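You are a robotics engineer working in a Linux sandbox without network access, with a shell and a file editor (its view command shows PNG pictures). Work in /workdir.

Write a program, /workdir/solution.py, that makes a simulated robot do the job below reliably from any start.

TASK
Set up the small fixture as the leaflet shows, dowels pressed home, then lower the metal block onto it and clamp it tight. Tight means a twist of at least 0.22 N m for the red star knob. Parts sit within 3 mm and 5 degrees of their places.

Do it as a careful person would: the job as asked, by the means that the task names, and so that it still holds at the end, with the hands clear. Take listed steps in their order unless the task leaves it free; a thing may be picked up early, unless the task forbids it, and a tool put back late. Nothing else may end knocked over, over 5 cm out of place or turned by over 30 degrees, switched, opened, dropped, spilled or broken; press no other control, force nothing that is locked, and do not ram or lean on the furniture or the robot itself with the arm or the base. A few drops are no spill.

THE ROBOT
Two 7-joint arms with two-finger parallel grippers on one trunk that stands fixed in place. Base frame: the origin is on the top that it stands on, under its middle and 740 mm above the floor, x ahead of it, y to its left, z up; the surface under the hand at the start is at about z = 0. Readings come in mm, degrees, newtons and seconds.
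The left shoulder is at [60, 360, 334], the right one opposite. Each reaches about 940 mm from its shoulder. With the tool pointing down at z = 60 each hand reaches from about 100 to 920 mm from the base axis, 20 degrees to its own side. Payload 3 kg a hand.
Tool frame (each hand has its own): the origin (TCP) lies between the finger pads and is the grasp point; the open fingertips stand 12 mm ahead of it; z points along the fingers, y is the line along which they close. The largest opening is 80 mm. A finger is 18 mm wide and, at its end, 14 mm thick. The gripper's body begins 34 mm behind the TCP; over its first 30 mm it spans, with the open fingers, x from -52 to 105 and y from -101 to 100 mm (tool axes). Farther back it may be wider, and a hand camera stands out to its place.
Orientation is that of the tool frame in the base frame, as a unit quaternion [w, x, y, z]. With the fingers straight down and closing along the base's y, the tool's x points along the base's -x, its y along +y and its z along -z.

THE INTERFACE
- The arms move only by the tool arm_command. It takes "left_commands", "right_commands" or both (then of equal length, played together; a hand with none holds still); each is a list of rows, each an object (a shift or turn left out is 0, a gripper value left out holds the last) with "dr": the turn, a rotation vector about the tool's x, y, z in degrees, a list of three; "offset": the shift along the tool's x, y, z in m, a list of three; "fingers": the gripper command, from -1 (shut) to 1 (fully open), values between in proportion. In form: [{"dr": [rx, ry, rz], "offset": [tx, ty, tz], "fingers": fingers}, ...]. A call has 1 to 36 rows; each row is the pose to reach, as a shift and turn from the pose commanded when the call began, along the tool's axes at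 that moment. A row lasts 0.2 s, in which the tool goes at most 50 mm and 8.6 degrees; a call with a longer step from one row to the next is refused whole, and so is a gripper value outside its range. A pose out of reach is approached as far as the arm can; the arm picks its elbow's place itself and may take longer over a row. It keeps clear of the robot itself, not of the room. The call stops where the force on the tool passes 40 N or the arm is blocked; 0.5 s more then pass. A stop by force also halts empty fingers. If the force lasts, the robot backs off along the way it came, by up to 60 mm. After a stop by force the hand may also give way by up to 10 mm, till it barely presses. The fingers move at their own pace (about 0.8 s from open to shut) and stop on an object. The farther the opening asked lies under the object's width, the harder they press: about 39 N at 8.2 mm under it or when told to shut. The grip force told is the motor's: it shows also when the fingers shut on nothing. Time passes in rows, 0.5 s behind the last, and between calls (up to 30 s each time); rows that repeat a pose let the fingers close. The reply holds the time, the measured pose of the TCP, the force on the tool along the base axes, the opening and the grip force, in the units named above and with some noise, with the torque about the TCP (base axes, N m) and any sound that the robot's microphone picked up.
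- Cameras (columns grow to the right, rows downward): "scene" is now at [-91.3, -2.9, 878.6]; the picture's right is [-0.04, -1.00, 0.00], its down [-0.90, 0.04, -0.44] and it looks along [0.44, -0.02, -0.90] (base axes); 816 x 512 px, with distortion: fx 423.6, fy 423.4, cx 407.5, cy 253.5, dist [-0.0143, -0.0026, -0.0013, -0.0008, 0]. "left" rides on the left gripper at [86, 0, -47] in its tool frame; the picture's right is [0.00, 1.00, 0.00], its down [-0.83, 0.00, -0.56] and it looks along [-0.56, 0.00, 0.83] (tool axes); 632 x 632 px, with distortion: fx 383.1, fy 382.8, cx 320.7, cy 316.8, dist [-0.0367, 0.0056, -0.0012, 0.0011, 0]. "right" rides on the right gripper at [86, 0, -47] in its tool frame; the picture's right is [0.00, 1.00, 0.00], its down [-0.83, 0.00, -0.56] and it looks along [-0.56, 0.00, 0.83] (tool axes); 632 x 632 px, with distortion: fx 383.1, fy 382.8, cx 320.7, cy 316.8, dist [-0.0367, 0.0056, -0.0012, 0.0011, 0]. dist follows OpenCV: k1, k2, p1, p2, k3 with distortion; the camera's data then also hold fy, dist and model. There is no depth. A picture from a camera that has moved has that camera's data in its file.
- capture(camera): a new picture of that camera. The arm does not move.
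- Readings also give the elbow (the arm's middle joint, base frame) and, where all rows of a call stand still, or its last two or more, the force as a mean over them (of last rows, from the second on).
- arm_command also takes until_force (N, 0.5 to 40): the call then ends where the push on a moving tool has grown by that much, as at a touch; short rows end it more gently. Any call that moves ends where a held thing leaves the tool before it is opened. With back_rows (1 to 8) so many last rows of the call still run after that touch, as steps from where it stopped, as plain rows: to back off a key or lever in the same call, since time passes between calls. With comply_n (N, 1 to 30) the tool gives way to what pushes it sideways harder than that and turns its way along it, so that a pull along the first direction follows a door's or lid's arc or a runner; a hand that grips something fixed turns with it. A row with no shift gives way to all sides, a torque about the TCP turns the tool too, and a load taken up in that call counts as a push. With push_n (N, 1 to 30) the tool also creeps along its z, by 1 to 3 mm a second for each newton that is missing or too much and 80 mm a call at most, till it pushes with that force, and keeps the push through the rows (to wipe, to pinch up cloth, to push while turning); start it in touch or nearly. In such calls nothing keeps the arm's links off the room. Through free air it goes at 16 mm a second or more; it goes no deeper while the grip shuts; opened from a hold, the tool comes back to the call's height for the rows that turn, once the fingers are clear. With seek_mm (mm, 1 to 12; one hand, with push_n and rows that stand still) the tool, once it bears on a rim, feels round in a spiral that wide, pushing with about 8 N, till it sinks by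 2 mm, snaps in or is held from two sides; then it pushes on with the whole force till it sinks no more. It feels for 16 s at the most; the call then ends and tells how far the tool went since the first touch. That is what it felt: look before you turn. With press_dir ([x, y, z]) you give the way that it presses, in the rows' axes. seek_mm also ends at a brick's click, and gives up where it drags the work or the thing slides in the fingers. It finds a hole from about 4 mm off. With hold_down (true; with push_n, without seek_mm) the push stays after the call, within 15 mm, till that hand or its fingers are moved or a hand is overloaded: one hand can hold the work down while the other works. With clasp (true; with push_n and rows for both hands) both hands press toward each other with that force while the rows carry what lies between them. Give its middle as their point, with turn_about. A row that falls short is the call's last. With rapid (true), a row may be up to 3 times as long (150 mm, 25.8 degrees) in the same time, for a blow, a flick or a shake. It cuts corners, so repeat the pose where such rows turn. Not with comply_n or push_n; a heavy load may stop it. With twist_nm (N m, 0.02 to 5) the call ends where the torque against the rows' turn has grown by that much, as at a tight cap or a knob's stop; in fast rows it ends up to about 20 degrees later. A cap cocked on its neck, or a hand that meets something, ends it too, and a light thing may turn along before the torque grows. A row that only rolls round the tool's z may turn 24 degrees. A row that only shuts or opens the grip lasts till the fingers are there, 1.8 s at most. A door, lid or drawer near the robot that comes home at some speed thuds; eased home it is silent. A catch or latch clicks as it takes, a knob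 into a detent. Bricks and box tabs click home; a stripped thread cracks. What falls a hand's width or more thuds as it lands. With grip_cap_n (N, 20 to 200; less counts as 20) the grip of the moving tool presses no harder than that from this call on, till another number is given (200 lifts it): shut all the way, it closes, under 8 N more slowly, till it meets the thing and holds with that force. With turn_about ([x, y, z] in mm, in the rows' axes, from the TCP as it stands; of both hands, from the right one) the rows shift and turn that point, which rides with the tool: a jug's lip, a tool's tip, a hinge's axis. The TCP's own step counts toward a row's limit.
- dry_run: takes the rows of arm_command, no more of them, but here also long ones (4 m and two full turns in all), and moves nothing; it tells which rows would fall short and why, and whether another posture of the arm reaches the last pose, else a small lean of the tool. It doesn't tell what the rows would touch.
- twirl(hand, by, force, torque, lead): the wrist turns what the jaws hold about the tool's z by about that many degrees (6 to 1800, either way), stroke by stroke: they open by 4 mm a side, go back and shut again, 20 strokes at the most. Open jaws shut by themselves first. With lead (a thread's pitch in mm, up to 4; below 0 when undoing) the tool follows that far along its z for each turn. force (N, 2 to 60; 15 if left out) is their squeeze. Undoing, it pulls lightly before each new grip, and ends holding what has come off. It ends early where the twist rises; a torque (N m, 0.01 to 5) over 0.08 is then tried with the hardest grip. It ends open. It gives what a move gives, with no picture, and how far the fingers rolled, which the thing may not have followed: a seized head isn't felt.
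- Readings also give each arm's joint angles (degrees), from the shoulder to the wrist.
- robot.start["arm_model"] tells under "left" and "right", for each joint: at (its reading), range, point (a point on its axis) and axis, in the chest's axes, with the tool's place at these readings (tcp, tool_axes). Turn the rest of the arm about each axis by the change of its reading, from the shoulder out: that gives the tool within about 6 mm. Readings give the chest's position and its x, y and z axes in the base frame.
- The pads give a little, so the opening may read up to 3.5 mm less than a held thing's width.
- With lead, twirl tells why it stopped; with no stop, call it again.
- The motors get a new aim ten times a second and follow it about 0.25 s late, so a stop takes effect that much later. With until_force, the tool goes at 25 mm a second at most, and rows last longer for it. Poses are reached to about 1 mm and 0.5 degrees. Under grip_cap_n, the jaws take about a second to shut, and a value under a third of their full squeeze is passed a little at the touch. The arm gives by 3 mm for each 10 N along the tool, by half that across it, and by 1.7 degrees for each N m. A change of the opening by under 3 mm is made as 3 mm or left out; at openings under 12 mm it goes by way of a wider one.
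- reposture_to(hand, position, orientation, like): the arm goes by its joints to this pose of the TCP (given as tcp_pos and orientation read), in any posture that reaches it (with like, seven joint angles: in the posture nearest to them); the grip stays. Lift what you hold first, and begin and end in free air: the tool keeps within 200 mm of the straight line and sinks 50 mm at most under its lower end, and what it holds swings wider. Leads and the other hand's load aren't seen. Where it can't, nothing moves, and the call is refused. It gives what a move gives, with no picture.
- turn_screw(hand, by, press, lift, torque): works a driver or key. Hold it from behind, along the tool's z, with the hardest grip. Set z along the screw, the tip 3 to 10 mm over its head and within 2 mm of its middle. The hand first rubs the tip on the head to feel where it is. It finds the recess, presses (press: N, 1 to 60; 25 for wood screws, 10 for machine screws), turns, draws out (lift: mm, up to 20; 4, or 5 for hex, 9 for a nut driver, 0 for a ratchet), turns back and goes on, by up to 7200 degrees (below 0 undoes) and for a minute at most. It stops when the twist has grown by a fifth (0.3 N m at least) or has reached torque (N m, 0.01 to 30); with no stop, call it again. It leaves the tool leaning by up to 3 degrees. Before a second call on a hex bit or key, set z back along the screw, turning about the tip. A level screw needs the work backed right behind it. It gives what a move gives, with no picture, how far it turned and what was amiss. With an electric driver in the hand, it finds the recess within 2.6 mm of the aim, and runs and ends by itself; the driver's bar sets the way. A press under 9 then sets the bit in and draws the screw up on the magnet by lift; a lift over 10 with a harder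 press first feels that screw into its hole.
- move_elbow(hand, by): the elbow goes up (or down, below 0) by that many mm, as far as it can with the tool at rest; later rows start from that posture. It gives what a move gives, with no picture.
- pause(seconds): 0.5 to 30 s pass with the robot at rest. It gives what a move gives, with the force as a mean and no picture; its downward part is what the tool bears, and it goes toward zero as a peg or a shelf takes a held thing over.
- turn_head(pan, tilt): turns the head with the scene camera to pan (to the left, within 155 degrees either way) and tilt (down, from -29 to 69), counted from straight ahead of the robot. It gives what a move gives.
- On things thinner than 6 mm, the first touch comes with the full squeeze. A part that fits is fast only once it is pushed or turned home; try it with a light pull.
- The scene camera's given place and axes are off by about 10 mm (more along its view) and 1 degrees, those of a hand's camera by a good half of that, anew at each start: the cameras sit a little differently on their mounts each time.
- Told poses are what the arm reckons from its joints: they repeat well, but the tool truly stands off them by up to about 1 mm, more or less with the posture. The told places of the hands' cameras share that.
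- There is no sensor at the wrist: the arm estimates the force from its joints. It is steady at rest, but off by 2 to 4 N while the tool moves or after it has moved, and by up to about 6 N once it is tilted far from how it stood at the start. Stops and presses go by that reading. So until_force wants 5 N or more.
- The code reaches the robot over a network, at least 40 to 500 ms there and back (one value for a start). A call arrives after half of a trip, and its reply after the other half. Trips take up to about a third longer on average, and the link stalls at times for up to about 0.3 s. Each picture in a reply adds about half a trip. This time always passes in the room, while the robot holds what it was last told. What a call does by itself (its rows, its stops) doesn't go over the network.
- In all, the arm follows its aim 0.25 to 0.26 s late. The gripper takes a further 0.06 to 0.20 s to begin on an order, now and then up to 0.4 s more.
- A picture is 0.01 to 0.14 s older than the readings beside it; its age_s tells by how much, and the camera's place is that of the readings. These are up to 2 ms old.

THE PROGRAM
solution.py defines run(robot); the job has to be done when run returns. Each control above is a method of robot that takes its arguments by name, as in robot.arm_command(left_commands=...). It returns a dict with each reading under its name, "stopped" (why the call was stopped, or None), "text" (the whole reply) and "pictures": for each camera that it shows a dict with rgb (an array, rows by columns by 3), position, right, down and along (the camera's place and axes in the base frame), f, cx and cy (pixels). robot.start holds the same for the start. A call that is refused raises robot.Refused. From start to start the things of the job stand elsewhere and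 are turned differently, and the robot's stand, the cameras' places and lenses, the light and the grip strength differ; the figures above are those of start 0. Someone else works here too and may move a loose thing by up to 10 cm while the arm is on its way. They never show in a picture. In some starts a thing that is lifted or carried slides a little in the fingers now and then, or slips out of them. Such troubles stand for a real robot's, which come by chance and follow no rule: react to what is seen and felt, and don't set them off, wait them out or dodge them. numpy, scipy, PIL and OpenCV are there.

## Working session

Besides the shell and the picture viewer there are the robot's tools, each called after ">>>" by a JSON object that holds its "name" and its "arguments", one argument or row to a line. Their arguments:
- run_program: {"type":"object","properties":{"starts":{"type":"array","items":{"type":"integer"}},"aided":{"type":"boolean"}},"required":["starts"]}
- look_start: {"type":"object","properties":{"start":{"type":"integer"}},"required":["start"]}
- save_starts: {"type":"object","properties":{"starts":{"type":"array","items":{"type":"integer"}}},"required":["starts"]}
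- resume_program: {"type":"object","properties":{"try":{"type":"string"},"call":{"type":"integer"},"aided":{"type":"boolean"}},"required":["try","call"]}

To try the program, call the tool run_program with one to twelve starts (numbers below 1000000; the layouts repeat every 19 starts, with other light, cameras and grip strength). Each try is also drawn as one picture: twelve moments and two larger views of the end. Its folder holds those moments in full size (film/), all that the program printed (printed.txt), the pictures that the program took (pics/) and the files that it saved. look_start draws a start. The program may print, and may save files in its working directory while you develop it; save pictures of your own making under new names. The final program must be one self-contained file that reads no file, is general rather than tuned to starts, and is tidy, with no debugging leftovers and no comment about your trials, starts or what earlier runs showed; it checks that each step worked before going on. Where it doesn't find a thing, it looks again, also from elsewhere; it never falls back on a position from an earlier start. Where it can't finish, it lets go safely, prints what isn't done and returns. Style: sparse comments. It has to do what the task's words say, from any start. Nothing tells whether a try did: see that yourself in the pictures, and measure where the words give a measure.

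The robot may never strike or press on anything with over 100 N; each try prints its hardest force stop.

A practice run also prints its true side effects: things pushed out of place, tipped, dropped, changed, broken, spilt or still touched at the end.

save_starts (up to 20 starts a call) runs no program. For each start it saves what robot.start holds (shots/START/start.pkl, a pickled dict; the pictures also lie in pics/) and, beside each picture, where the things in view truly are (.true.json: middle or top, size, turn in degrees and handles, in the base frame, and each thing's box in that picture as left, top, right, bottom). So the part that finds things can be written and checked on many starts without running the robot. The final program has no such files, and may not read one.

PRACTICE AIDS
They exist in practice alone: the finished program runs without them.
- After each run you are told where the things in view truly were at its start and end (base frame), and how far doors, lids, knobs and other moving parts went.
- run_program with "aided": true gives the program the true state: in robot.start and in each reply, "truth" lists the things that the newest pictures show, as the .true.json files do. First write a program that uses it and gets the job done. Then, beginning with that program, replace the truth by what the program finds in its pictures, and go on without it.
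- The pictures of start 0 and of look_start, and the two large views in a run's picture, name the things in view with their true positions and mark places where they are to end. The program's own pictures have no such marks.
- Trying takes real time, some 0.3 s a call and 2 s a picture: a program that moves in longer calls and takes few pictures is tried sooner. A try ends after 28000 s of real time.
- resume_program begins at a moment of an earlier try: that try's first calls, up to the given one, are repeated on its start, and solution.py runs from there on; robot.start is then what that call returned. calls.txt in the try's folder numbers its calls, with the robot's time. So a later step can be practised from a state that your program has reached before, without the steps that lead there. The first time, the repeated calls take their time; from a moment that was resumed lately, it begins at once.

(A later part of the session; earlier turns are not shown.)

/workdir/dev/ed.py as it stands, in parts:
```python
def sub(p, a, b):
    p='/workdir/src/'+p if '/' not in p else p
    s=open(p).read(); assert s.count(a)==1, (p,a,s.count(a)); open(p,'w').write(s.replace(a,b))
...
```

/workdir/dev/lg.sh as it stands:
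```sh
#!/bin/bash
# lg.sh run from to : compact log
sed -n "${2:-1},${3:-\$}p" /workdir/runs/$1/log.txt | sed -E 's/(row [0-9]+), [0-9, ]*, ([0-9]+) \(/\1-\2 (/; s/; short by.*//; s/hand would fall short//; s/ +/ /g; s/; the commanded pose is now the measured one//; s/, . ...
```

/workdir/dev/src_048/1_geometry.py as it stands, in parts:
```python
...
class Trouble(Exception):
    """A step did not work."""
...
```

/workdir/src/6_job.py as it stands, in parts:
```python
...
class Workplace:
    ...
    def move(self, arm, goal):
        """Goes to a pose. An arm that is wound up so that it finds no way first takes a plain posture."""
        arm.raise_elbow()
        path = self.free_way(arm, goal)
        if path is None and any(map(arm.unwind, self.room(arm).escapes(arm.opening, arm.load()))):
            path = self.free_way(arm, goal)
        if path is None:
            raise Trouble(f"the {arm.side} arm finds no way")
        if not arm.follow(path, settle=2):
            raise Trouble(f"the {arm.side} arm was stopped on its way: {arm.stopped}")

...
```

```bash
cd /workdir; W=230 dev/lg.sh 049_start127 228 246; echo ...; W=230 dev/lg.sh 049_start127 360 381; echo; W=260 dev/lg.sh 049_start127 588 612;  grep "press thin" -A30 runs/049_start128/log.txt | sed -E 's/ q \[[^]]*\]//; s/ +/ /g' | awk '/mount/{exit} {print}' | cut -c1-150 | tail -12
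```

```text
#205 t428 l [486.5 250.4 21.1] f [ 0.4 -2. 1.9] o 31.6 q [-48 41 48 140 -25 24 -98] {'until_force': 10} 
#206 t429 l [486.3 250.4 16.2] f [ 0.7 -1.6 2. ] o 31.6 q [-47 41 47 140 -26 24 -98] {'until_force': 10} 
pic 031 left #207 ([482.0, 243.0, 8.0], -26.0, 90)
fit thick [-0.6 -0.8 0.5] [-0.9 0. 0. ] q 0.59 at [481.6 242.7 8.6]
#208 t431 l [486.3 250.4 16.1] f [ 1. -1.7 1.5] o 14.8 q [-47 41 47 140 -26 24 -98] 
#209 t433 l [485.8 250.3 40.5] f [-0.4 -1.5 0.2] o 14.8 q [-51 38 52 142 -23 26 -99] 
grip [-4.3 0. 10.5] [ 92.5 -0. -37.9]
= (left, <[ 0. -33. 74.5] y105.0>)
> lower left <[ 0. -33. 74.5] y105.0>
#210 t434 move_e l [486. 249.9 40.7] f [-0.1 -2.2 0.5] o 14.8 q [ -14 23 23 141 27 27 -135] {'by': 400} left hand out of reach, approached as far as the arm can: row 1
dry_run: left : row 17 (row 17: the arm would meet the other arm
#213 t444 l [361.7 37.2 293.8] f [ 0.6 -0.8 -0.7] o 14.8 q [ 73 -14 -27 137 -2 61 39] 
#214 t451 l [ 232.1 -132.6 193.5] f [-0.9 1.8 -1.1] o 14.8 q [ 47 60 42 65 -22 133 17] left hand out of reach, approached as far as the arm can: row 21 (row 21: the arm would meet the other arm
PRINT Trouble: the left arm was stopped on its way: None
> recover thick
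#215 t452 pause r [ 428.7 -618.1 400. ] f [-0.5 -0.9 -2.2] o 79.8 q [-34 -20 -1 129 0 70 -35] {'seconds': 0.5} 
> put_back left
pic 032 left #216 ([230.0, -125.0, 185.0], -62.0, 1)
> find_grip left View
...
fit thick [-0.1 0.5 -0.3] [0.3 0. 0.1] q 0.67 at [ 225. -132.6 80.6]
PRINT measure [-0. 0.3 -0.2]
> press thick True
#307 t616 l [ 227.3 -141.1 133.1] f [-2.3 2.1 -1.8] o 0.0 q [ 33 68 61 76 -38 120 -155] 
#308 t617 move_e l [ 227.4 -141.1 132.9] f [-1.9 1.3 -1.7] o 0.0 q [ 34 66 58 77 -36 118 -156] {'by': 400} left hand out of reach, approached as far as the arm can: row 1
#310 t623 l [ 224.2 -134.4 118.9] f [0.1 0.4 0.3] o 0.0 q [ 23 24 46 132 -30 35 -28] 
#311 t625 l [ 225.6 -133. 107.4] f [-0.9 -1.1 0.6] o 0.0 q [ 25 25 44 132 -33 34 -26] 
#312 t628 l [ 225.3 -133.2 101.6] f [-0.7 -0.5 6.7] o 0.0 q [ 26 26 43 132 -34 34 -25] 
#313 t629 l [ 225.4 -133. 100.6] f [-1.2 -0.4 8. ] o 0.0 q [ 26 26 43 132 -34 34 -25] 
#314 t630 l [ 225.4 -133.1 100.5] f [-1.5 0. 10.2] o 0.0 q [ 26 26 43 132 -34 34 -25] 
#315 t632 l [ 225.5 -133.2 99.8] f [-1.7 0.9 14.8] o 0.0 q [ 26 26 43 132 -34 34 -25] 
#316 t633 l [ 225.4 -133.2 99.6] f [-1.1 1.6 15.9] o 0.0 q [ 26 26 43 131 -34 34 -25] 
#317 t634 l [ 225.4 -133.1 99.1] f [-0.5 0.1 19.2] o 0.0 q [ 26 26 43 132 -34 33 -25] 
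#318 t636 l [ 225.6 -133.1 99. ] f [-2.1 0.8 20.3] o 0.0 q [ 26 26 43 132 -34 33 -25] 
#319 t637 l [ 225.3 -133. 96.2] f [-1.2 -0.9 18.1] o 0.0 q [ 26 27 42 132 -34 33 -25] 
#320 t639 l [ 225.5 -132.8 95.4] f [-1.3 -0.5 20.2] o 0.0 q [ 26 27 42 132 -34 33 -25] 
#321 t640 l [ 225.5 -132.8 95.4] f [-1.5 0.6 23.1] o 0.0 q [ 26 27 42 132 -34 33 -24] 
#322 t641 l [ 225.5 -132.9 95.3] f [-1.8 1.4 25.9] o 0.0 q [ 26 27 42 132 -34 33 -24] 
#323 t642 l [ 225.6 -132.5 94.5] f [ 0.1 -0.4 1.2] o 3.2 q [ 26 27 42 132 -34 33 -24] heard: snap | stopped in row 3 (left hand): the force on the tool passed its limit at 40 N (the readings are from after the stop)
#324 t644 l [ 225.5 -132.7 134.1] f [-0.4 -1.3 -0.7] o 0.0 q [ 22 21 48 132 -28 36 -29] 
> mount block
> bring block

> find_grip right View
= True
fit fixture+plate+thin+thick+block+strap [-0.1 0.1 0.1] [ 0.2 0.1 -0.1] q 0.89 at [ 224.3 -101.2 0.2]
= <[ 224.3 -101.2 0.2] y0.4>
grip [-1.1 1.3 3.4] [ -1.1 -0. -100. ]
#487 t989 r [ 287.2 -100.4 185.5] f [ 0.3 -0.4 -1.7] o 38.3 q [ -5 -35 61 162 45 47 -164] {'until_force': 12} 
#488 t990 r [288.8 -99.5 179.4] f [ 0.4 -0.9 -1.3] o 38.3 q [ -7 -34 63 162 45 46 -164] {'until_force': 12} 
#489 t992 r [ 288.1 -100.4 176.6] f [ 0. -0.7 -2.8] o 38.3 q [ -6 -34 63 162 46 45 -164] {'until_force': 12} 
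#490 t994 r [ 288.1 -100. 161.7] f [ 0.3 0.5 -1.7] o 38.3 q [ -8 -30 66 162 46 41 -164] {'until_force': 10} stopped in row 12 (right hand): the force on the tool passed its limit at 40 N (the readings are from after the stop)
= <[ 62. 0. 158.4] y180.0>
> let_go right
#491 t996 r [ 288.1 -100. 161.6] f [ 0.5 0.5 -1.7] o 48.4 q [ -8 -30 66 162 46 41 -164] 
#492 t998 r [287.9 -99.8 206.6] f [ 0.2 -1.2 -1.6] o 48.4 q [ -4 -39 58 161 43 52 -164] 
> confirm right knob <[ 62. 0. 158.4] y180.0>
> measure right knob <[ 62. 0. 158.4] y180.0>
pic 073 right #493 ([287.0, -100.0, 157.0], -53.0, 0)
fit fixture+plate+thin+thick+block+strap [-0. 0.4 -0.2] [ 0.2 0.2 -0.1] q 0.89 at [ 224.4 -100.9 -0.1]
fit knob [-0.9 0.3 -1.5] [0. 0.1 0. ] q 1.00 at [ 286.1 -100.9 156.6]
fit knob [-1.1 0.2 1.4] [0. 0. 0.] q 1.00 at [ 286. -100.9 156.4]
fit knob [-0.5 0.4 0.6] [0. 0. 0.] q 0.18 at [ 286.5 -100.7 161.7]
PRINT measure [-0.9 0.3 -1.5]
> tighten
#495 t1006 r [ 445.9 -548.6 374.6] f [ 0.2 -0.7 -1.4] o 48.4 q [-78 -33 45 134 24 72 -78] 
#496 t1008 r [ 429.2 -617.6 401.2] f [ 1. -0.4 -1. ] o 48.4 q [-91 -31 48 128 23 75 -54] 
#497 t1010 repost r [ 429. -617.4 400.4] f [-0.9 0.5 -1.8] o 48.4 q [-69 -22 29 128 14 73 -46] 
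 #262 t732 arm_co l [325.5 -17.8 103.5] f [-1.3 3.5 15.2] o 0.0 
 #263 t734 arm_co l [325.4 -17.3 100.9] f [-0.3 4.1 11.9] o 0.0 
 #264 t736 arm_co l [325.3 -17.3 100.7] f [-1.4 6.4 17.2] o 0.0 
 #265 t737 arm_co l [325.2 -16.5 99.9] f [-0.9 5. 17.2] o 0.0 
 #266 t739 arm_co l [325.6 -16.4 99.7] f [-3.1 5.2 22.6] o 0.0 
 #267 t741 arm_co l [325.5 -16.1 98.7] f [-1.2 2.7 22.3] o 0.0 
 #268 t742 arm_co l [325. -15.9 96.2] f [-0.9 2.7 19. ] o 0.0 
 #269 t744 arm_co l [325.4 -15.9 95.4] f [-3.8 4.2 22.1] o 0.0 
 #270 t746 arm_co l [325.4 -15.9 95.4] f [-1.6 3.1 24.2] o 0.0 
 #271 t748 arm_co l [325.4 -15.9 95.3] f [-2. 3.9 27.3] o 0.0 heard: snap
 #272 t749 arm_co l [325.4 -15.8 95.2] f [-2.3 3. 32.7] o 0.0 
 #273 t752 arm_co l [323.9 -13.2 124.2] f [-1.8 0.5 -1. ] o 0.0 
```

```bash
cd /workdir && PYTHONPATH=dev python3 - <<'E'
from ed import *
sub(J,'''raise Trouble(f"the {arm.side} arm was stopped on its way: {arm.stopped}")''','''raise Trouble(f"the {arm.side} arm was stopped on its way: {arm.stopped or 'out of reach'}")''')
E
dev/mk.sh dev/debug.py; cat src/5_plan.py
```

```text
# ---------------------------------------------------------------- planning

WIDTHS = {"plate": 56, "block": 56, "strap": 24, "knob": 38, "thin": 12, "thick": 16}
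HAND_CORNERS = np.vstack([apply(B, corners(half)) for B, half in PALM])
ROBOT_POINTS = skin(ROBOT_BOXES, 20)
JAW_SLACK = 16
DOWEL_START = 7.5
FLAT = pose(pitch=-90)
ROUGH_PITCHES = (-45, -35, -27, -22, -12, 0, 20, 35, 45, 50)


def tip_depth(pitch):
    """How far the pads' lowest corner lies under the TCP."""
    return 12 * np.cos(np.radians(pitch)) + 9 * abs(np.sin(np.radians(pitch)))


def grasps(name, rough=False):
    """Tool poses in the frame of a part with which it can be fitted: pose, width and cost."""
    floor, width = 1.5 - SHAPES[name].half[0 if name in DOWELS else 2], WIDTHS[name]
    if name in ("plate", "block"):
        # Held near its end, the heavy block may swing down.
        offsets = (0, 12, 18, 24, 30, 38) if name == "plate" or rough else (0, 12, 18, 24, 30)
        for side, pitch, off in itertools.product((1, -1), (0, 15, 30, 40), offsets):
            z = floor + tip_depth(pitch) if name == "plate" else 17
            yield tool((0, -side * off, z), -90 * side, pitch), width, off / 8 + pitch / 40
    elif name == "strap":
        for yaw, pitch, x in itertools.product((0, 180), (0, 20, -12), (0, -10, -20)):
            cost = abs(x) / 15 + abs(pitch) / 15 + (yaw == 0) / 2
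            yield tool((x, 0, floor + tip_depth(pitch)), yaw, pitch), width, cost
    elif name == "knob":
        yield tool((0, 0, 4), 0), width, 0
    else:
        # A leaning hand leaves the dowel's -z end free and can stand it upright.
        for pitch in (45, 35, -22):
            at = (tip_depth(90 - abs(pitch)) + DOWEL_START - 12.5, 0, floor + tip_depth(pitch))
            yield FLAT @ tool(at, 180 * (pitch < 0), pitch), width, abs(pitch - 45) / 60


def rough_grasps(name):
    """Tool poses with which a part can be moved about on the table."""
    if name in DOWELS:
        for yaw, skew, pitch in itertools.product((0, 90), (0, 15, -15, 25, -25), (0, 12, 25, 45, 60, -22)):
            at = (0, 0, 1.5 - SHAPES[name].half[0] + tip_depth(pitch))
            width = 28 if yaw else WIDTHS[name] + 8 * bool(skew)
            yield FLAT @ tool(at, yaw + skew, pitch), width, yaw / 45 + (skew / 20) ** 2 + max(pitch / 40, -pitch / 12)
    elif name == "knob":
        for pitch in (0, 20, 35, 50, -20):
            yield tool((0, 0, 6), 0, pitch), WIDTHS[name], max(pitch / 30, -pitch / 12)
    else:
        yield from grasps(name, True)
    if name == "strap":
        for yaw, pitch, x in itertools.product((0, 180), (0, 20, 40, 55), (0, -20, 20, -34, 34)):
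            yield tool((x, 0, tip_depth(pitch) - 4.5), yaw, pitch), WIDTHS[name], abs(x) / 15 + pitch / 15
        for yaw, skew, pitch, x in itertools.product((0, 180), (25, -25, 40, -40), (0, 20, 40), (0, -18, 18)):
            width, cost = round(WIDTHS[name] + 0.6 * abs(skew)), abs(x) / 15 + pitch / 15 + abs(skew) / 10
            yield tool((x, 0, tip_depth(pitch) - 4.5), yaw + skew, pitch), width, cost


def squared(name, grasp):
    """A grasp as it is once the closing jaws have turned the strap square to them."""
    skew = wrap(heading(grasp), 180) if name == "strap" and abs(grasp[2, 1]) < 0.5 else 0
    return moved(grasp, grasp[:2, 3], -skew)


def hand_fits(T, opening, points):
    """Whether the hand at T stays off the table, and its fingers off the points."""
    fingers = placed(T, finger_boxes(opening) + finger_boxes(opening + JAW_SLACK))
    lowest = min(apply(B, corners(half))[:, 2].min() for B, half in fingers)
    return apply(T, HAND_CORNERS)[:, 2].min() > 4 and lowest > 1 and distance(points, fingers) > 1


def any_grasps(name, T, points):
    """Tool poses in the frame of a part that lies anyhow, among the points: pose, width and cost."""
    half, up = SHAPES[name].half, T[2, :3]
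    if name in ROUND:
        axes = [np.cross(Z, up)] if abs(up[2]) < 0.95 else [pose(yaw=yaw)[:3, 0] for yaw in range(0, 180, 30)]
    else:
        axes = [axis for axis in (X, Y, Z) if half @ axis < 32 and abs(up @ axis) < 0.75]
    pad = np.array(list(itertools.product(range(-8, 9, 2), [0], range(-7, 12, 2))))
    # The pads touch a round part only near its axis.
    low, high, full = ((-4, -4, -4 if name == "knob" else -10), (4, 4, 10), 0.35) if name in ROUND else (-half, half, 1)
    for y, pitch in itertools.product([axis * side / norm(axis) for axis in axes for side in (1, -1)], ROUGH_PITCHES):
        width, first = 2 * (half[0] if name in ROUND else half @ np.abs(y)), Z if abs(y[2]) < 0.5 else X
        down, grasp, found = y * (up @ y) - up, np.eye(4), []
        grasp[:3, :3] = np.array([np.cross(y, down / norm(down)), y, down / norm(down)]).T @ pose(pitch=pitch)[:3, :3]
        ways = first, np.cross(y, first)
        steps = [np.outer(np.linspace(-1, 1, 13) * (np.abs(way) @ half + 3), way) for way in ways]
        for at in (steps[0][:, None] + steps[1]).reshape(-1, 3):
            touch = apply(shifted(grasp, at), pad)
            overlap = ((touch > low) & (touch < high)).all(1).mean() / full
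            if overlap > (0.55 if name in ROUND else 0.35):
                found.append((norm(at) / 15 + 4 * (1 - overlap), shifted(grasp, at)))
        for cost, G in sorted(found, key=lambda pair: pair[0]):
            if distance(SHAPES[name].points, placed(G, PALM)) > 3 and hand_fits(T @ G, width, points):
                yield G, width, cost + abs(pitch) / 40


def turnings(name, T, points):
    """Grasps of a fallen part, each with an attitude in which it can then be set down; the most helpful first."""
    half, found = SHAPES[name].half, {}
    for grasp, width, cost in any_grasps(name, T, points):
        y = grasp[:3, 1]
        first = Z if abs(y[2]) < 0.5 else X
        ups = first, -first, np.cross(y, first), np.cross(first, y)
        for up, short in itertools.product(ups, (0, 7, -7, 14, -14)):
            tipping = np.degrees(np.arctan2(np.abs(np.cross(y, up)) @ half, np.abs(up) @ half))
            key, rest = (*grasp[:3, :3].round(2).flat, *up.round(2)), np.eye(4)
            rest[:3, :3] = pose(pitch=short)[:3, :3] @ np.array([np.cross(y, up), y, up])
            rest[2, 3] = -apply(rest, BODIES[name])[:, 2].min()
            tilt = angle_between((rest @ grasp)[:3, 2], -Z)
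            total = cost + 20 * turns_left(name, up) + abs(short) / 4 + tilt / 40
            if (abs(short) < tipping / 2 and tilt < 60 and total < found.get(key, [np.inf])[0]
                    and hand_fits(rest @ grasp, width, [])):
                found[key] = total, grasp, width, rest
    return [option[1:] for option in sorted(found.values(), key=lambda option: option[0])]


def presses(name, T):
    """Poses of the shut hand on top of a part."""
    half, top = SHAPES[name].half, apply(T, BODIES[name])[:, 2].max()
    spots = [T[:3, 3] + T[:3, half.argmax()] * half.max() * share for share in (0, 0.3, -0.3, 0.6, -0.6)]
    return [tool((*spot[:2], top + tip_depth(pitch)), heading(T) + yaw, pitch) @ pose(side * Y)
            for spot in spots for pitch in (0, 15, 35, 55) for yaw in range(0, 360, 30) for side in (0, 8, -8)]


def alike(name, T):
    """The poses in which a lying part looks the same."""
    turns = {"knob": range(0, 360, 36), "thin": (0, 180), "thick": (0, 180)}.get(name, (0,))
    return [moved(T, T[:2, 3], turn) for turn in (turns if lies_level(name, T) else (0,))]


def moved(T, to, turn=0):
    return pose((*to, 0), turn) @ pose((*-T[:2, 3], 0)) @ T


def seats(name):
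    """The poses in the fixture in which a part may be let go."""
    if name in DOWELS:
        return [pose((*SEATS[name][:2, 3], PALLET_TOP + 14 - DOWEL_START), yaw) for yaw in range(0, 360, 15)]
    if name == "knob":
        return [SEATS[name] @ pose(yaw=yaw) for yaw in range(0, 360, 30)]
    return [SEATS[name]]


def looking(target, yaw, pitch, span):
    """The tool pose that aims the hand's camera at a point."""
    camera = tool((0, 0, 0), yaw, pitch) @ CAMERA
    return tool(target - camera[:3, 2] * span - camera[:3, 3], yaw, pitch)


def near(points, centre, radius):
    return points[norm(points - centre, axis=1) < radius]


def links(joints):
    """Points along the forearm and wrist."""
    return np.vstack([np.linspace(joints[3], joints[4], 8), np.linspace(joints[3], joints[5], 8)[5:], joints[6]])


class Room:
    """What stands around one arm, as boxes and as points."""

    def __init__(self, arm, things, extra, mat_end):
        self.arm, self.chain = arm, arm.chain
        # A wall may stand right behind the mat.
        self.back = max(mat_end - 28, (things["leaflet"] @ LEAFLET_BOARD)[0, 3] + 110 if "leaflet" in things else 620)
        self.boxes = boxes_of(things)
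        self.goods = np.vstack([apply(T, SHAPES[name].points) for name, T in things.items()] + [skin(extra, 20)])
        self.points = np.vstack([self.goods, ROBOT_POINTS])

    def gap(self, T, opening, load=(), trust=0):
        """The least distance from a hand with its load to anything; the table does not count for the fingers."""
        boxes = placed(T, [*PALM, *load]) + placed(raised(T, 7), finger_boxes(opening))
        outline = apply(T, np.vstack([HAND_CORNERS, *(apply(B, corners(half)) for B, half in load)]))
        middle = apply(T, (0, 0, -90))
        goods, robot = (distance(near(points, middle, 240), boxes) for points in (self.goods, ROBOT_POINTS))
        return min(goods, robot + trust, outline[:, 2].min(), self.back - outline[:, 0].max(), 60)

    def arm_is_clear(self, joints, radius=66):
        points = links(joints)
        return min(points[:, 2].min(), distance(points, self.boxes), self.back - points[:, 0].max()) > radius

    def strain(self, poses, opening, lifts=(0, 30, 60), least=4, swing=False):
        """A cost for each pose with its way up: high where it is tight or hard to reach, infinite if impossible."""
        costs, places = np.full(len(poses), np.inf), np.array(poses)[:, :3, 3]
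        _, play, joints = self.chain.solve([raised(T, lift) for lift in (lifts[0], lifts[-1]) for T in poses])
        play = play.reshape(2, -1).min(0)
        own, other = (norm(places[:, :2] - self.chain.shoulder[:2] * (1, side), axis=1) for side in (1, -1))
        # By swinging its elbow, the arm gets nearer to its foot than in a plain posture.
        play = np.maximum(play, 3 * (swing & (own < 330) & (places[:, 2] < 100)))
        crossing = np.maximum(0, np.abs(places[:, 1] - self.chain.shoulder[1]) - 480) / 60 + 6 * ramp(other, 310, 220)
        for k in np.flatnonzero(play > 2):
            if self.arm_is_clear(joints[k]) and self.gap(poses[k], opening) >= least:
                gap = min(self.gap(raised(poses[k], lift), opening) for lift in lifts)
                if gap >= least:
                    costs[k] = 4 * least / gap + 25 / min(play[k], 40) + crossing[k]
        for T in self.arm.tried:
            costs += 1.5 * (np.abs((poses - T) * (60, 60, 60, 1)).max((1, 2)) < 10)
        return costs

    def route(self, a, b, opening, load=()):
        """A way from a to b that rises no higher than it must. A load stays low where it can."""
        # A hand that would pass through a straight wrist turns upright instead.
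        wrist = self.arm.joints[6] if a is self.arm.pose else None
        sweeps = (self.chain.sweep(a, b, wrist, blend) for blend in (1, 0.3))
        path = max(sweeps, key=lambda path: np.minimum(self.chain.solve(path)[0][:, 5], 12).mean())
        margins = [min(20, self.gap(raised(T, 300), opening, load, 16)) for T in path]
        heights = np.array([T[2, 3] for T in path])
        if load:
            heights[1:-1] = heights.min()
        for _ in range(22):
            heights = np.minimum(np.maximum.accumulate(heights), np.maximum.accumulate(heights[::-1])[::-1])
            path = [raised(T, z - T[2, 3]) for T, z in zip(path, heights)]
            _, play, joints = self.chain.solve(path)
            tight = [T[2, 3] < 440 and (self.gap(T, opening, load, 16) < margins[k]
                                        or play[k] > 0 and not self.arm_is_clear(joints[k]))
                     for k, T in enumerate(path)]
            if not any(tight):
                break
            heights += 20 * np.array(tight)
        return [raised(T, heights[max(0, k - 1):k + 2].max() - T[2, 3]) for k, T in enumerate(path)] + [b]

    def routes(self, goal, opening, load=()):
        """The direct way from where the arm is, then ways round, then ways that begin with a level step aside."""
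        start = self.arm.pose
        yield self.route(start, goal, opening, load)
        asides = [shifted(start, pose(yaw=yaw)[:3, 0] * 100 + 30 * Z) for yaw in (0, 45, -45, 90, -90)]
        for via in [*asides, tool((380, 60 * self.arm.outward, 320), 0), self.arm.home]:
            if self.gap(via, opening, load) > 15 and self.chain.solve([via])[1][0] > 5:
                yield self.route(start, via, opening, load) + self.route(via, goal, opening, load)
        least = min(15, self.gap(start, opening, load, 16) - 2)
        for length, yaw in itertools.product((70, 140), (0, 45, -45, 90, -90)):
            level = [shifted(start, pose(yaw=yaw)[:3, 0] * length * t) for t in np.linspace(0.2, 1, 5)]
            if all(self.gap(T, opening, load, 16) > least for T in level):
                yield level + self.route(level[-1], goal, opening, load)

    def escapes(self, opening, load=()):
        """Poses that the arm can reach by its joints, in a plain posture, without touching anything."""
        start = self.arm.pose
        least = min(15, self.gap(start, opening, load, 16) - 2)
        upright = tool(start[:3, 3], heading(start))
        for goal in [raised(T, lift) for lift in (0, 60, 130, 200) for T in (start, upright)] + [self.arm.home]:
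            poses, joints, _ = self.chain.forward(self.arm.postures_to(goal, 4))
            if (self.chain.solve([goal])[1][0] > 5 and all(self.arm_is_clear(points, 60) for points in joints)
                    and all(self.gap(T, opening, load, 16) > least for T in poses)):
                yield goal
```

```bash
cd /workdir && cat src/3_search.py
```

```text
# ---------------------------------------------------------------- finding things

WORK_AREA = (-20, 720, -660, 620)
# The face that a thing turns upward: its middle's x, its height, its size in x and y, and the search's cell.
FACES = {"fixture": (31.5, 10, 153, 196, 4), "leaflet": (14, 8, 28, 420, 4), "block": (0, 58, 53, 101, 3),
         "holder": (0, 15, 46, 111, 3), "plate": (0, 18, 56, 158, 3), "strap": (0, 12, 98, 24, 2.5),
         "knob": (0, 20, 34, 34, 2), "thick": (0, 9, 26, 15, 2), "thin": (0, 7, 26, 11, 2)}
RIVALS = {"block": "holder", "holder": "block"}
THIN_GIRTH = 11.6


def around(T, radius):
    return T[0, 3] - radius, T[0, 3] + radius, T[1, 3] - radius, T[1, 3] + radius


def refit(view, name, T, boxes=(), slack=4):
    """Fits a thing that lies on the table and is known to about `slack` mm."""
    reach = np.clip(slack * view.focal[0] / norm(T[:3, 3] - view.eye), 2, 14)
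    spread = [2 * slack, 2 * slack, 0.2, 0.05, 0.05, 0.01 if name == "knob" else 8 if name in DOWELS else 3]
    return fit([view], alone(name), T, spread, boxes, np.geomspace(reach, 1.5, 5))


def refit_along(view, name, T, boxes):
    """Fits a thing whose long sides are surer than its ends."""
    best = T, fits = refit(view, name, T, boxes)
    if fits < 0.75 and name in ("plate", "block", "strap"):
        long = np.eye(3)[SHAPES[name].half.argmax()]
        best = max((refit(view, name, T @ pose(long * by), boxes) for by in (-27, -18, -9, 9, 18, 27)),
                   key=lambda pair: pair[1])
    return best if best[1] > fits + 0.15 else (T, fits)


class Finder:
    """Looks for things that lie on the mat in one view."""

    def __init__(self, view):
        self.view, self.boxes = view, []
        red, green, blue = np.moveaxis(np.log(view.image + 6), 2, 0)
        self.green, self.greenness = green, green - (red + blue) / 2
        # Colours are measured against the mat's, which takes out the camera's cast.
        mat = self.greenness > np.percentile(self.greenness, 97) - 0.13
        redder, less_blue, greener = (cue - np.median(cue[mat]) for cue in (red - green, green - blue, self.greenness))
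        self.red = ramp(redder, 0.57, 0.87)
        self.yellow = ramp(less_blue, 0.3, 0.5) * ramp(redder, 0.2, 0.3)
        self.foreign = np.maximum(ramp(-greener, 0.05, 0.15), np.maximum(self.red, self.yellow))
        self.free = np.ones_like(self.foreign)
        self.explain(view.cover)

    def explain(self, boxes):
        """Takes what is known out of the search."""
        self.boxes += boxes
        for B, half in boxes:
            points = apply(B, corners(half + 1.5))
            if ((points - self.view.eye) @ self.view.pose[:3, 2]).min() > 5:
                cv2.fillConvexPoly(self.free, cv2.convexHull(self.view.project(points).round().astype(np.int32)), 0)

    def cue(self, name):
        return np.maximum(self.red, self.yellow) if name == "knob" else self.foreign

    def read(self, cue, T, points):
        return self.view.sample(self.view.project(apply(T, np.array(points, ndmin=3))), cue)

    def is_bare(self, point):
        return self.read(self.foreign, pose(point), circle(0, 0, 0, 8)[:, :3]).mean() < 0.15

    def mat_end(self):
        """How far ahead the mat reaches."""
        x, y = np.mgrid[450:830:3, -600:601:10]
        covered = self.read(self.foreign, np.eye(4), np.dstack([x, y, 0 * x])).mean(1)
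        return x[(covered > 0.88).argmax(), 0]

    def candidates(self, name, area):
        """Places where the thing's upper face stands out from the mat, best first, with their scores."""
        middle, height, length, width, cell = FACES[name]
        radius = np.hypot(length, width) / 2
        n = int(radius / cell) + 5
        x, y = np.mgrid[area[0] - n * cell:area[1] + n * cell:cell, area[2] - n * cell:area[3] + n * cell:cell]
        uv, uv_floor = (self.view.project(np.dstack([x, y, np.full(x.shape, z)])) for z in (height, 0))
        free = self.view.sample(uv, self.free) * self.view.contains(uv, 1)
        cue = self.view.sample(uv, self.cue(name))
        inner = (cue - 0.5) * free
        outer = (cue * self.view.sample(uv_floor, self.foreign) - 0.5) * free
        u, v = np.mgrid[-n:n + 1, -n:n + 1] * cell
        best, yaws = np.zeros(x.shape), np.zeros(x.shape)
        step = min(15, np.degrees(2.5 * cell / radius))
        for yaw in {"leaflet": np.arange(-40, 40, step), "knob": [0]}.get(name, np.arange(0, 180, step)):
            c, s = np.cos(np.radians(yaw)), np.sin(np.radians(yaw))
            along, across = u * c + v * s, v * c - u * s
            out = np.maximum(np.abs(along) - length / 2, np.abs(across) - width / 2)
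            face = ramp(out, cell / 2, -cell / 2) * (out > -12)
            rim = ramp(out, 0.5, 0.5 + cell) * (out < 4 * cell) * (along < length / 2 if name == "leaflet" else 1)
            score = (cv2.filter2D(inner, -1, face / face.sum(), borderType=cv2.BORDER_CONSTANT)
                     - cv2.filter2D(outer, -1, rim / rim.sum(), borderType=cv2.BORDER_CONSTANT))
            yaws[score > best] = yaw
            best = np.maximum(best, score)
        x, y, best, yaws = (a[n:-n, n:-n] for a in (x, y, best, yaws))
        found = []
        while len(found) < 3 and best.max() > 0.58:
            k = np.unravel_index(best.argmax(), best.shape)
            found.append((best[k], x[k], y[k], yaws[k]))
            best[np.hypot(x - x[k], y - y[k]) < radius + 3] = 0
        return [(score, lying(name, x, y, yaw + turn) @ pose((-middle, 0, 0)))
                for score, x, y, yaw in found for turn in ((0, 180) if name in ("fixture", "plate", "strap") else (0,))]

    def graded(self, name, area):
        """Fitted poses for a thing, best first, with grades from 0 to 2."""
        found, label = [], np.linspace((-34, -30, 10), (-34, 30, 10), 12)
        for score, T in self.candidates(name, area):
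            if name != "fixture" or self.read(self.yellow, T, label).mean() > 0.15:
                T, fits = refit_along(self.view, name, T, self.boxes)
                found.append((T, score + fits))
        return sorted(found, key=lambda pair: -pair[1])

    def find(self, name, area=WORK_AREA):
        """The pose of a thing, or None. Either dowel passes for the other."""
        for T, grade in self.graded(name, area):
            rivals = self.graded(RIVALS[name], around(T, 45)) if name in RIVALS else []
            if grade > max([1.1] + [other for _, other in rivals]):
                return T
        return None

    def girth(self, T):
        """How wide the band is in which a dowel does not mirror the mat; zero unless the mat shows on both sides."""
        along, across = np.mgrid[-7:7.1, -13:13.1:0.5]
        points = np.dstack([0 * along, across, along])
        profile, foreign = (self.read(cue, raised(T, 1), points).mean(0) for cue in (self.greenness, self.foreign))
        band = np.maximum(np.median(np.r_[profile[:5], profile[-5:]]) - profile, 1e-6)
        return band.sum() / 2 / np.sort(band)[-5:].mean() * (foreign[[0, -1]].max() < 0.35)

    def facing_front(self, T):
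        """The block's pose, turned so that the face with the small holes looks along -x."""
        side = np.sign(apply(inv(T), self.view.eye)[0])
        disc = turned((0, 1.5), (0, 3))[:, [2, 0, 1]]
        middles = np.array([(28 * side, y, z) for z, y, _ in FRONT_HOLES])
        has_holes = np.median(self.read(self.green, T, middles[:, None] + disc).std(1)) > 0.09
        return T if has_holes == (side < 0) else T @ pose(yaw=180)

    def on_lobe(self, T):
        """The knob's pose, turned so that a lobe points along x."""
        ring = circle(0, 0, 9, 17, 60)[:, :3]
        wave = self.read(self.red, T, ring)[0] @ np.exp(5j * np.arctan2(ring[:, 1], ring[:, 0]))
        return T @ pose(yaw=np.degrees(np.angle(wave)) / 5)


def changes(before, after, known, boxes):
    """Where two pictures from one place differ, outside the known boxes: points on table or boxes, and sizes."""
    change = np.log(after.image + 10) - np.log(before.image + 10)
    change = cv2.GaussianBlur(norm(change - np.median(change, (0, 1)), axis=2), (0, 0), 0.8)
    finder = Finder(after)
    finder.explain([(B, half + 8) for B, half in known])
    mask = (change * finder.free > max(0.17, 7 * np.median(change))).astype(np.uint8)
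    _, _, stats, middles = cv2.connectedComponentsWithStats(cv2.morphologyEx(mask, cv2.MORPH_CLOSE, np.ones((5, 5))))
    for area, middle in zip(stats[1:, cv2.CC_STAT_AREA], middles[1:]):
        ray = after.pose[:3, :3] @ np.r_[(middle - after.centre) / after.focal, 1]
        points = after.eye + ray * (np.arange(10, 160, 4)[:, None] - after.eye[2]) / ray[2]
        point = points[hidden(after.eye, points, boxes, 0).argmin()]
        if area > 5 and WORK_AREA[0] < point[0] < WORK_AREA[1] and WORK_AREA[2] < point[1] < WORK_AREA[3]:
            yield point, np.sqrt(area) * norm(point - after.eye) / after.focal[0]


def attitudes(name, leaning):
    """Turns of a part that differ in outline: flat on one of its sides, or leaning."""
    if name in ROUND:
        tilts = (20, 45, 70) if leaning else (0, 90)
        tilts, spins = (tilts, [0]) if name in DOWELS else ([*tilts, *(180 - t for t in tilts if t < 90)], (0, 24, 48))
        return [pose(yaw=yaw, pitch=tilt) @ pose(yaw=spin)
                for tilt in tilts for yaw in range(0, 360 if tilt % 180 else 1, 15) for spin in spins]
    long = FACE_FRAMES["+z"] if name == "strap" else pose(yaw=90)
    leans = itertools.product(range(0, 91, 10), range(0, 180, 20)) if leaning else ((0, 0), (0, 90), (90, 0))
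    return [pose(yaw=yaw, pitch=pitch, roll=roll) @ long for pitch, roll in leans
            for yaw in np.arange(0, 360 if pitch % 90 else 180, 8 / max(0.7, np.cos(np.radians(pitch))))]


class Hunt:
    """Looks for a fallen part in any attitude, in several views of one place."""

    CELL, CELLS = 4, (100, 100, 60)

    def __init__(self, views, name, centre, things):
        self.views, self.name, self.boxes, self.shape = views, name, boxes_of(things), SHAPES[whole(name)]
        self.origin = np.r_[centre[:2] - self.CELL * self.CELLS[0] / 2, 0]
        self.fields = [self.edge_field(view) for view in views]
        grid = self.origin + self.CELL * np.indices(self.CELLS).reshape(3, -1).T
        radius = 18 + 0.5 * self.shape.half.max()
        self.columns = grid[(grid[:, 2] == 0) & (norm(grid[:, :2] - centre[:2], axis=1) < radius)]
        self.possible = np.ones(len(grid), bool)
        for view in views:
            finder, uv = Finder(view), view.project(grid)
            cue = view.sample(uv.reshape(self.CELLS[0], -1, 2), cv2.dilate(finder.cue(name), np.ones((9, 9))))
            empty = self.possible & view.contains(uv) & (cue.ravel() < 0.4)
            self.possible[empty] = hidden(view.eye, grid[empty], [*self.boxes, *view.cover], 3)
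        self.possible = self.possible.reshape(self.CELLS)
        base = boxes_of({"fixture": things["fixture"]})[:1]
        self.floors = [self.floor(self.boxes), self.floor(base), np.zeros(self.CELLS[:2])]

    def cells(self, points):
        indices = np.clip(np.round((points - self.origin) / self.CELL), 0, np.array(self.CELLS) - 1)
        return tuple(np.moveaxis(indices.astype(int), -1, 0))

    def floor(self, boxes):
        """The height of what stands in each cell."""
        points, heights = skin(boxes, self.CELL - 1), np.zeros(self.CELLS[:2])
        np.maximum.at(heights, self.cells(points)[:2], points[:, 2])
        return heights

    @staticmethod
    def edge_field(view):
        """The edges' doubled directions, spread over some pixels."""
        gradient = cv2.Sobel(view.image, -1, 1, 0) / 8 + 1j * cv2.Sobel(view.image, -1, 0, 1) / 8
        field = (gradient ** 2).sum(2) / ((np.abs(gradient) ** 2).sum(2) + 20)
        return cv2.GaussianBlur(np.dstack([field.real, field.imag]).astype(np.float32), (0, 0), 2.5)

    def places(self, R):
        """Where the part could rest, turned so, without showing against the bare mat."""
        hull = apply(R, BODIES[self.name])
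        core = hull[::len(hull) // 20] * (1 - 3 / norm(hull, axis=1).max())
        body = apply(R, skin(solid(self.shape.half - 3), 9)) if len(hull) == 24 else core
        under = self.cells(self.columns[:, None] + body)[:2]
        heights = [(floor[under] - body[:, 2]).max(1) + body[:, 2].min() - hull[:, 2].min() for floor in self.floors]
        found = np.unique(np.vstack([self.columns + Z * z[:, None] for z in heights]), axis=0)
        return found[self.possible[self.cells(found[:, None] + core)].mean(1) > (0.85 if self.name == "knob" else 0.5)]

    def best_place(self, R):
        places = self.places(R)
        if not len(places):
            return 0, R
        scores, middle = np.zeros(len(places)), shifted(R, np.median(places, 0))
        for view, field in zip(self.views, self.fields):
            edges = own_edges(view, self.shape, middle)
            edges = edges[::len(edges) // 40 + 1]
            if not len(edges):
                continue
            along = view.project(apply(middle, edges[:, :3] + edges[:, 3:])) - view.project(apply(middle, edges[:, :3]))
            angle = 2 * np.arctan2(along[:, 0], -along[:, 1])
            uv = view.project(places[:, None] + apply(R, edges[:, :3]))
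            agreement = (view.sample(uv, field) * np.c_[np.cos(angle), np.sin(angle)]).sum(2)
            scores += (agreement * view.contains(uv)).mean(1)
        return scores.max(), shifted(R, places[scores.argmax()])

    def fitted(self, T, level=False, reaches=(9, 6, 4, 2.5, 1.5)):
        """A pose moved onto the edges, the share of them that fit, and by how many those outnumber the others."""
        members, free = alone(whole(self.name)), 0.03 if level else 8
        T, share = fit(self.views, members, T, [8, 8, free, free, free, 8], self.boxes, reaches)
        sunk = max(0, -apply(T, BODIES[self.name])[:, 2].min())
        T, share = raised(T, sunk), share * ramp(sunk, 10, 3)
        seen = sum(len(visible_edges(view, members, T, self.boxes)) for view in self.views)
        unseen = sum(len(own_edges(view, self.shape, T)) for view in self.views) - seen
        return T, (share * seen + 0.3 * unseen) / max(1, seen + unseen), (share - 0.35) * seen

    def is_propped(self, T):
        return distance(apply(T, self.shape.points), self.boxes) < 4

    def can_rest(self, T):
        """Only the knob leans without a support."""
        flat = np.abs(T[2, :3]).max() > 0.99 or self.name in DOWELS and abs(T[2, 2]) < 0.15
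        return flat or self.name == "knob" or self.is_propped(T)

    def laid_flat(self, T):
        side = np.abs(T[2, :3]).argmax()
        turn = np.degrees(np.cross(T[:3, side] * np.sign(T[2, side]), Z))
        return twist((*T[:2, 3], self.shape.half[side], *turn)) @ shifted(T, -T[:3, 3])

    def best(self, seeds, leaning):
        ranked = sorted((self.best_place(R) for R in attitudes(self.name, leaning)), key=lambda pair: -pair[0])
        found = [self.fitted(T) for T in seeds]
        found += [self.fitted(T, self.name in DOWELS and not leaning) for score, T in ranked[:30] if score > 0]
        found = [one for one in found if one[1] > 0.7 or self.can_rest(one[0])]
        best = max(found, key=lambda one: one[1], default=(None, 0))
        if best[1] and self.name not in ROUND:
            flat = self.fitted(self.laid_flat(best[0]), True)
            level = flat[1] > best[1] - 0.15 and not self.is_propped(best[0])
            T = flat[0] if level else best[0]
            turns = itertools.product((0, 180), range(0, 360, 90 if self.name == "block" else 180))
            best = max((self.fitted(T @ pose(yaw=yaw, pitch=pitch), level, (3, 2, 1.5)) for yaw, pitch in turns),
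                       key=lambda one: one[2])
        return best[:2]

    def find(self, seeds):
        """The part's likeliest pose, and the share of its edges that fit."""
        flat = self.best(seeds, False)
        leaning = self.best([], True) if flat[1] < 0.72 else flat
        return leaning if leaning[1] > flat[1] + 0.07 else flat
```

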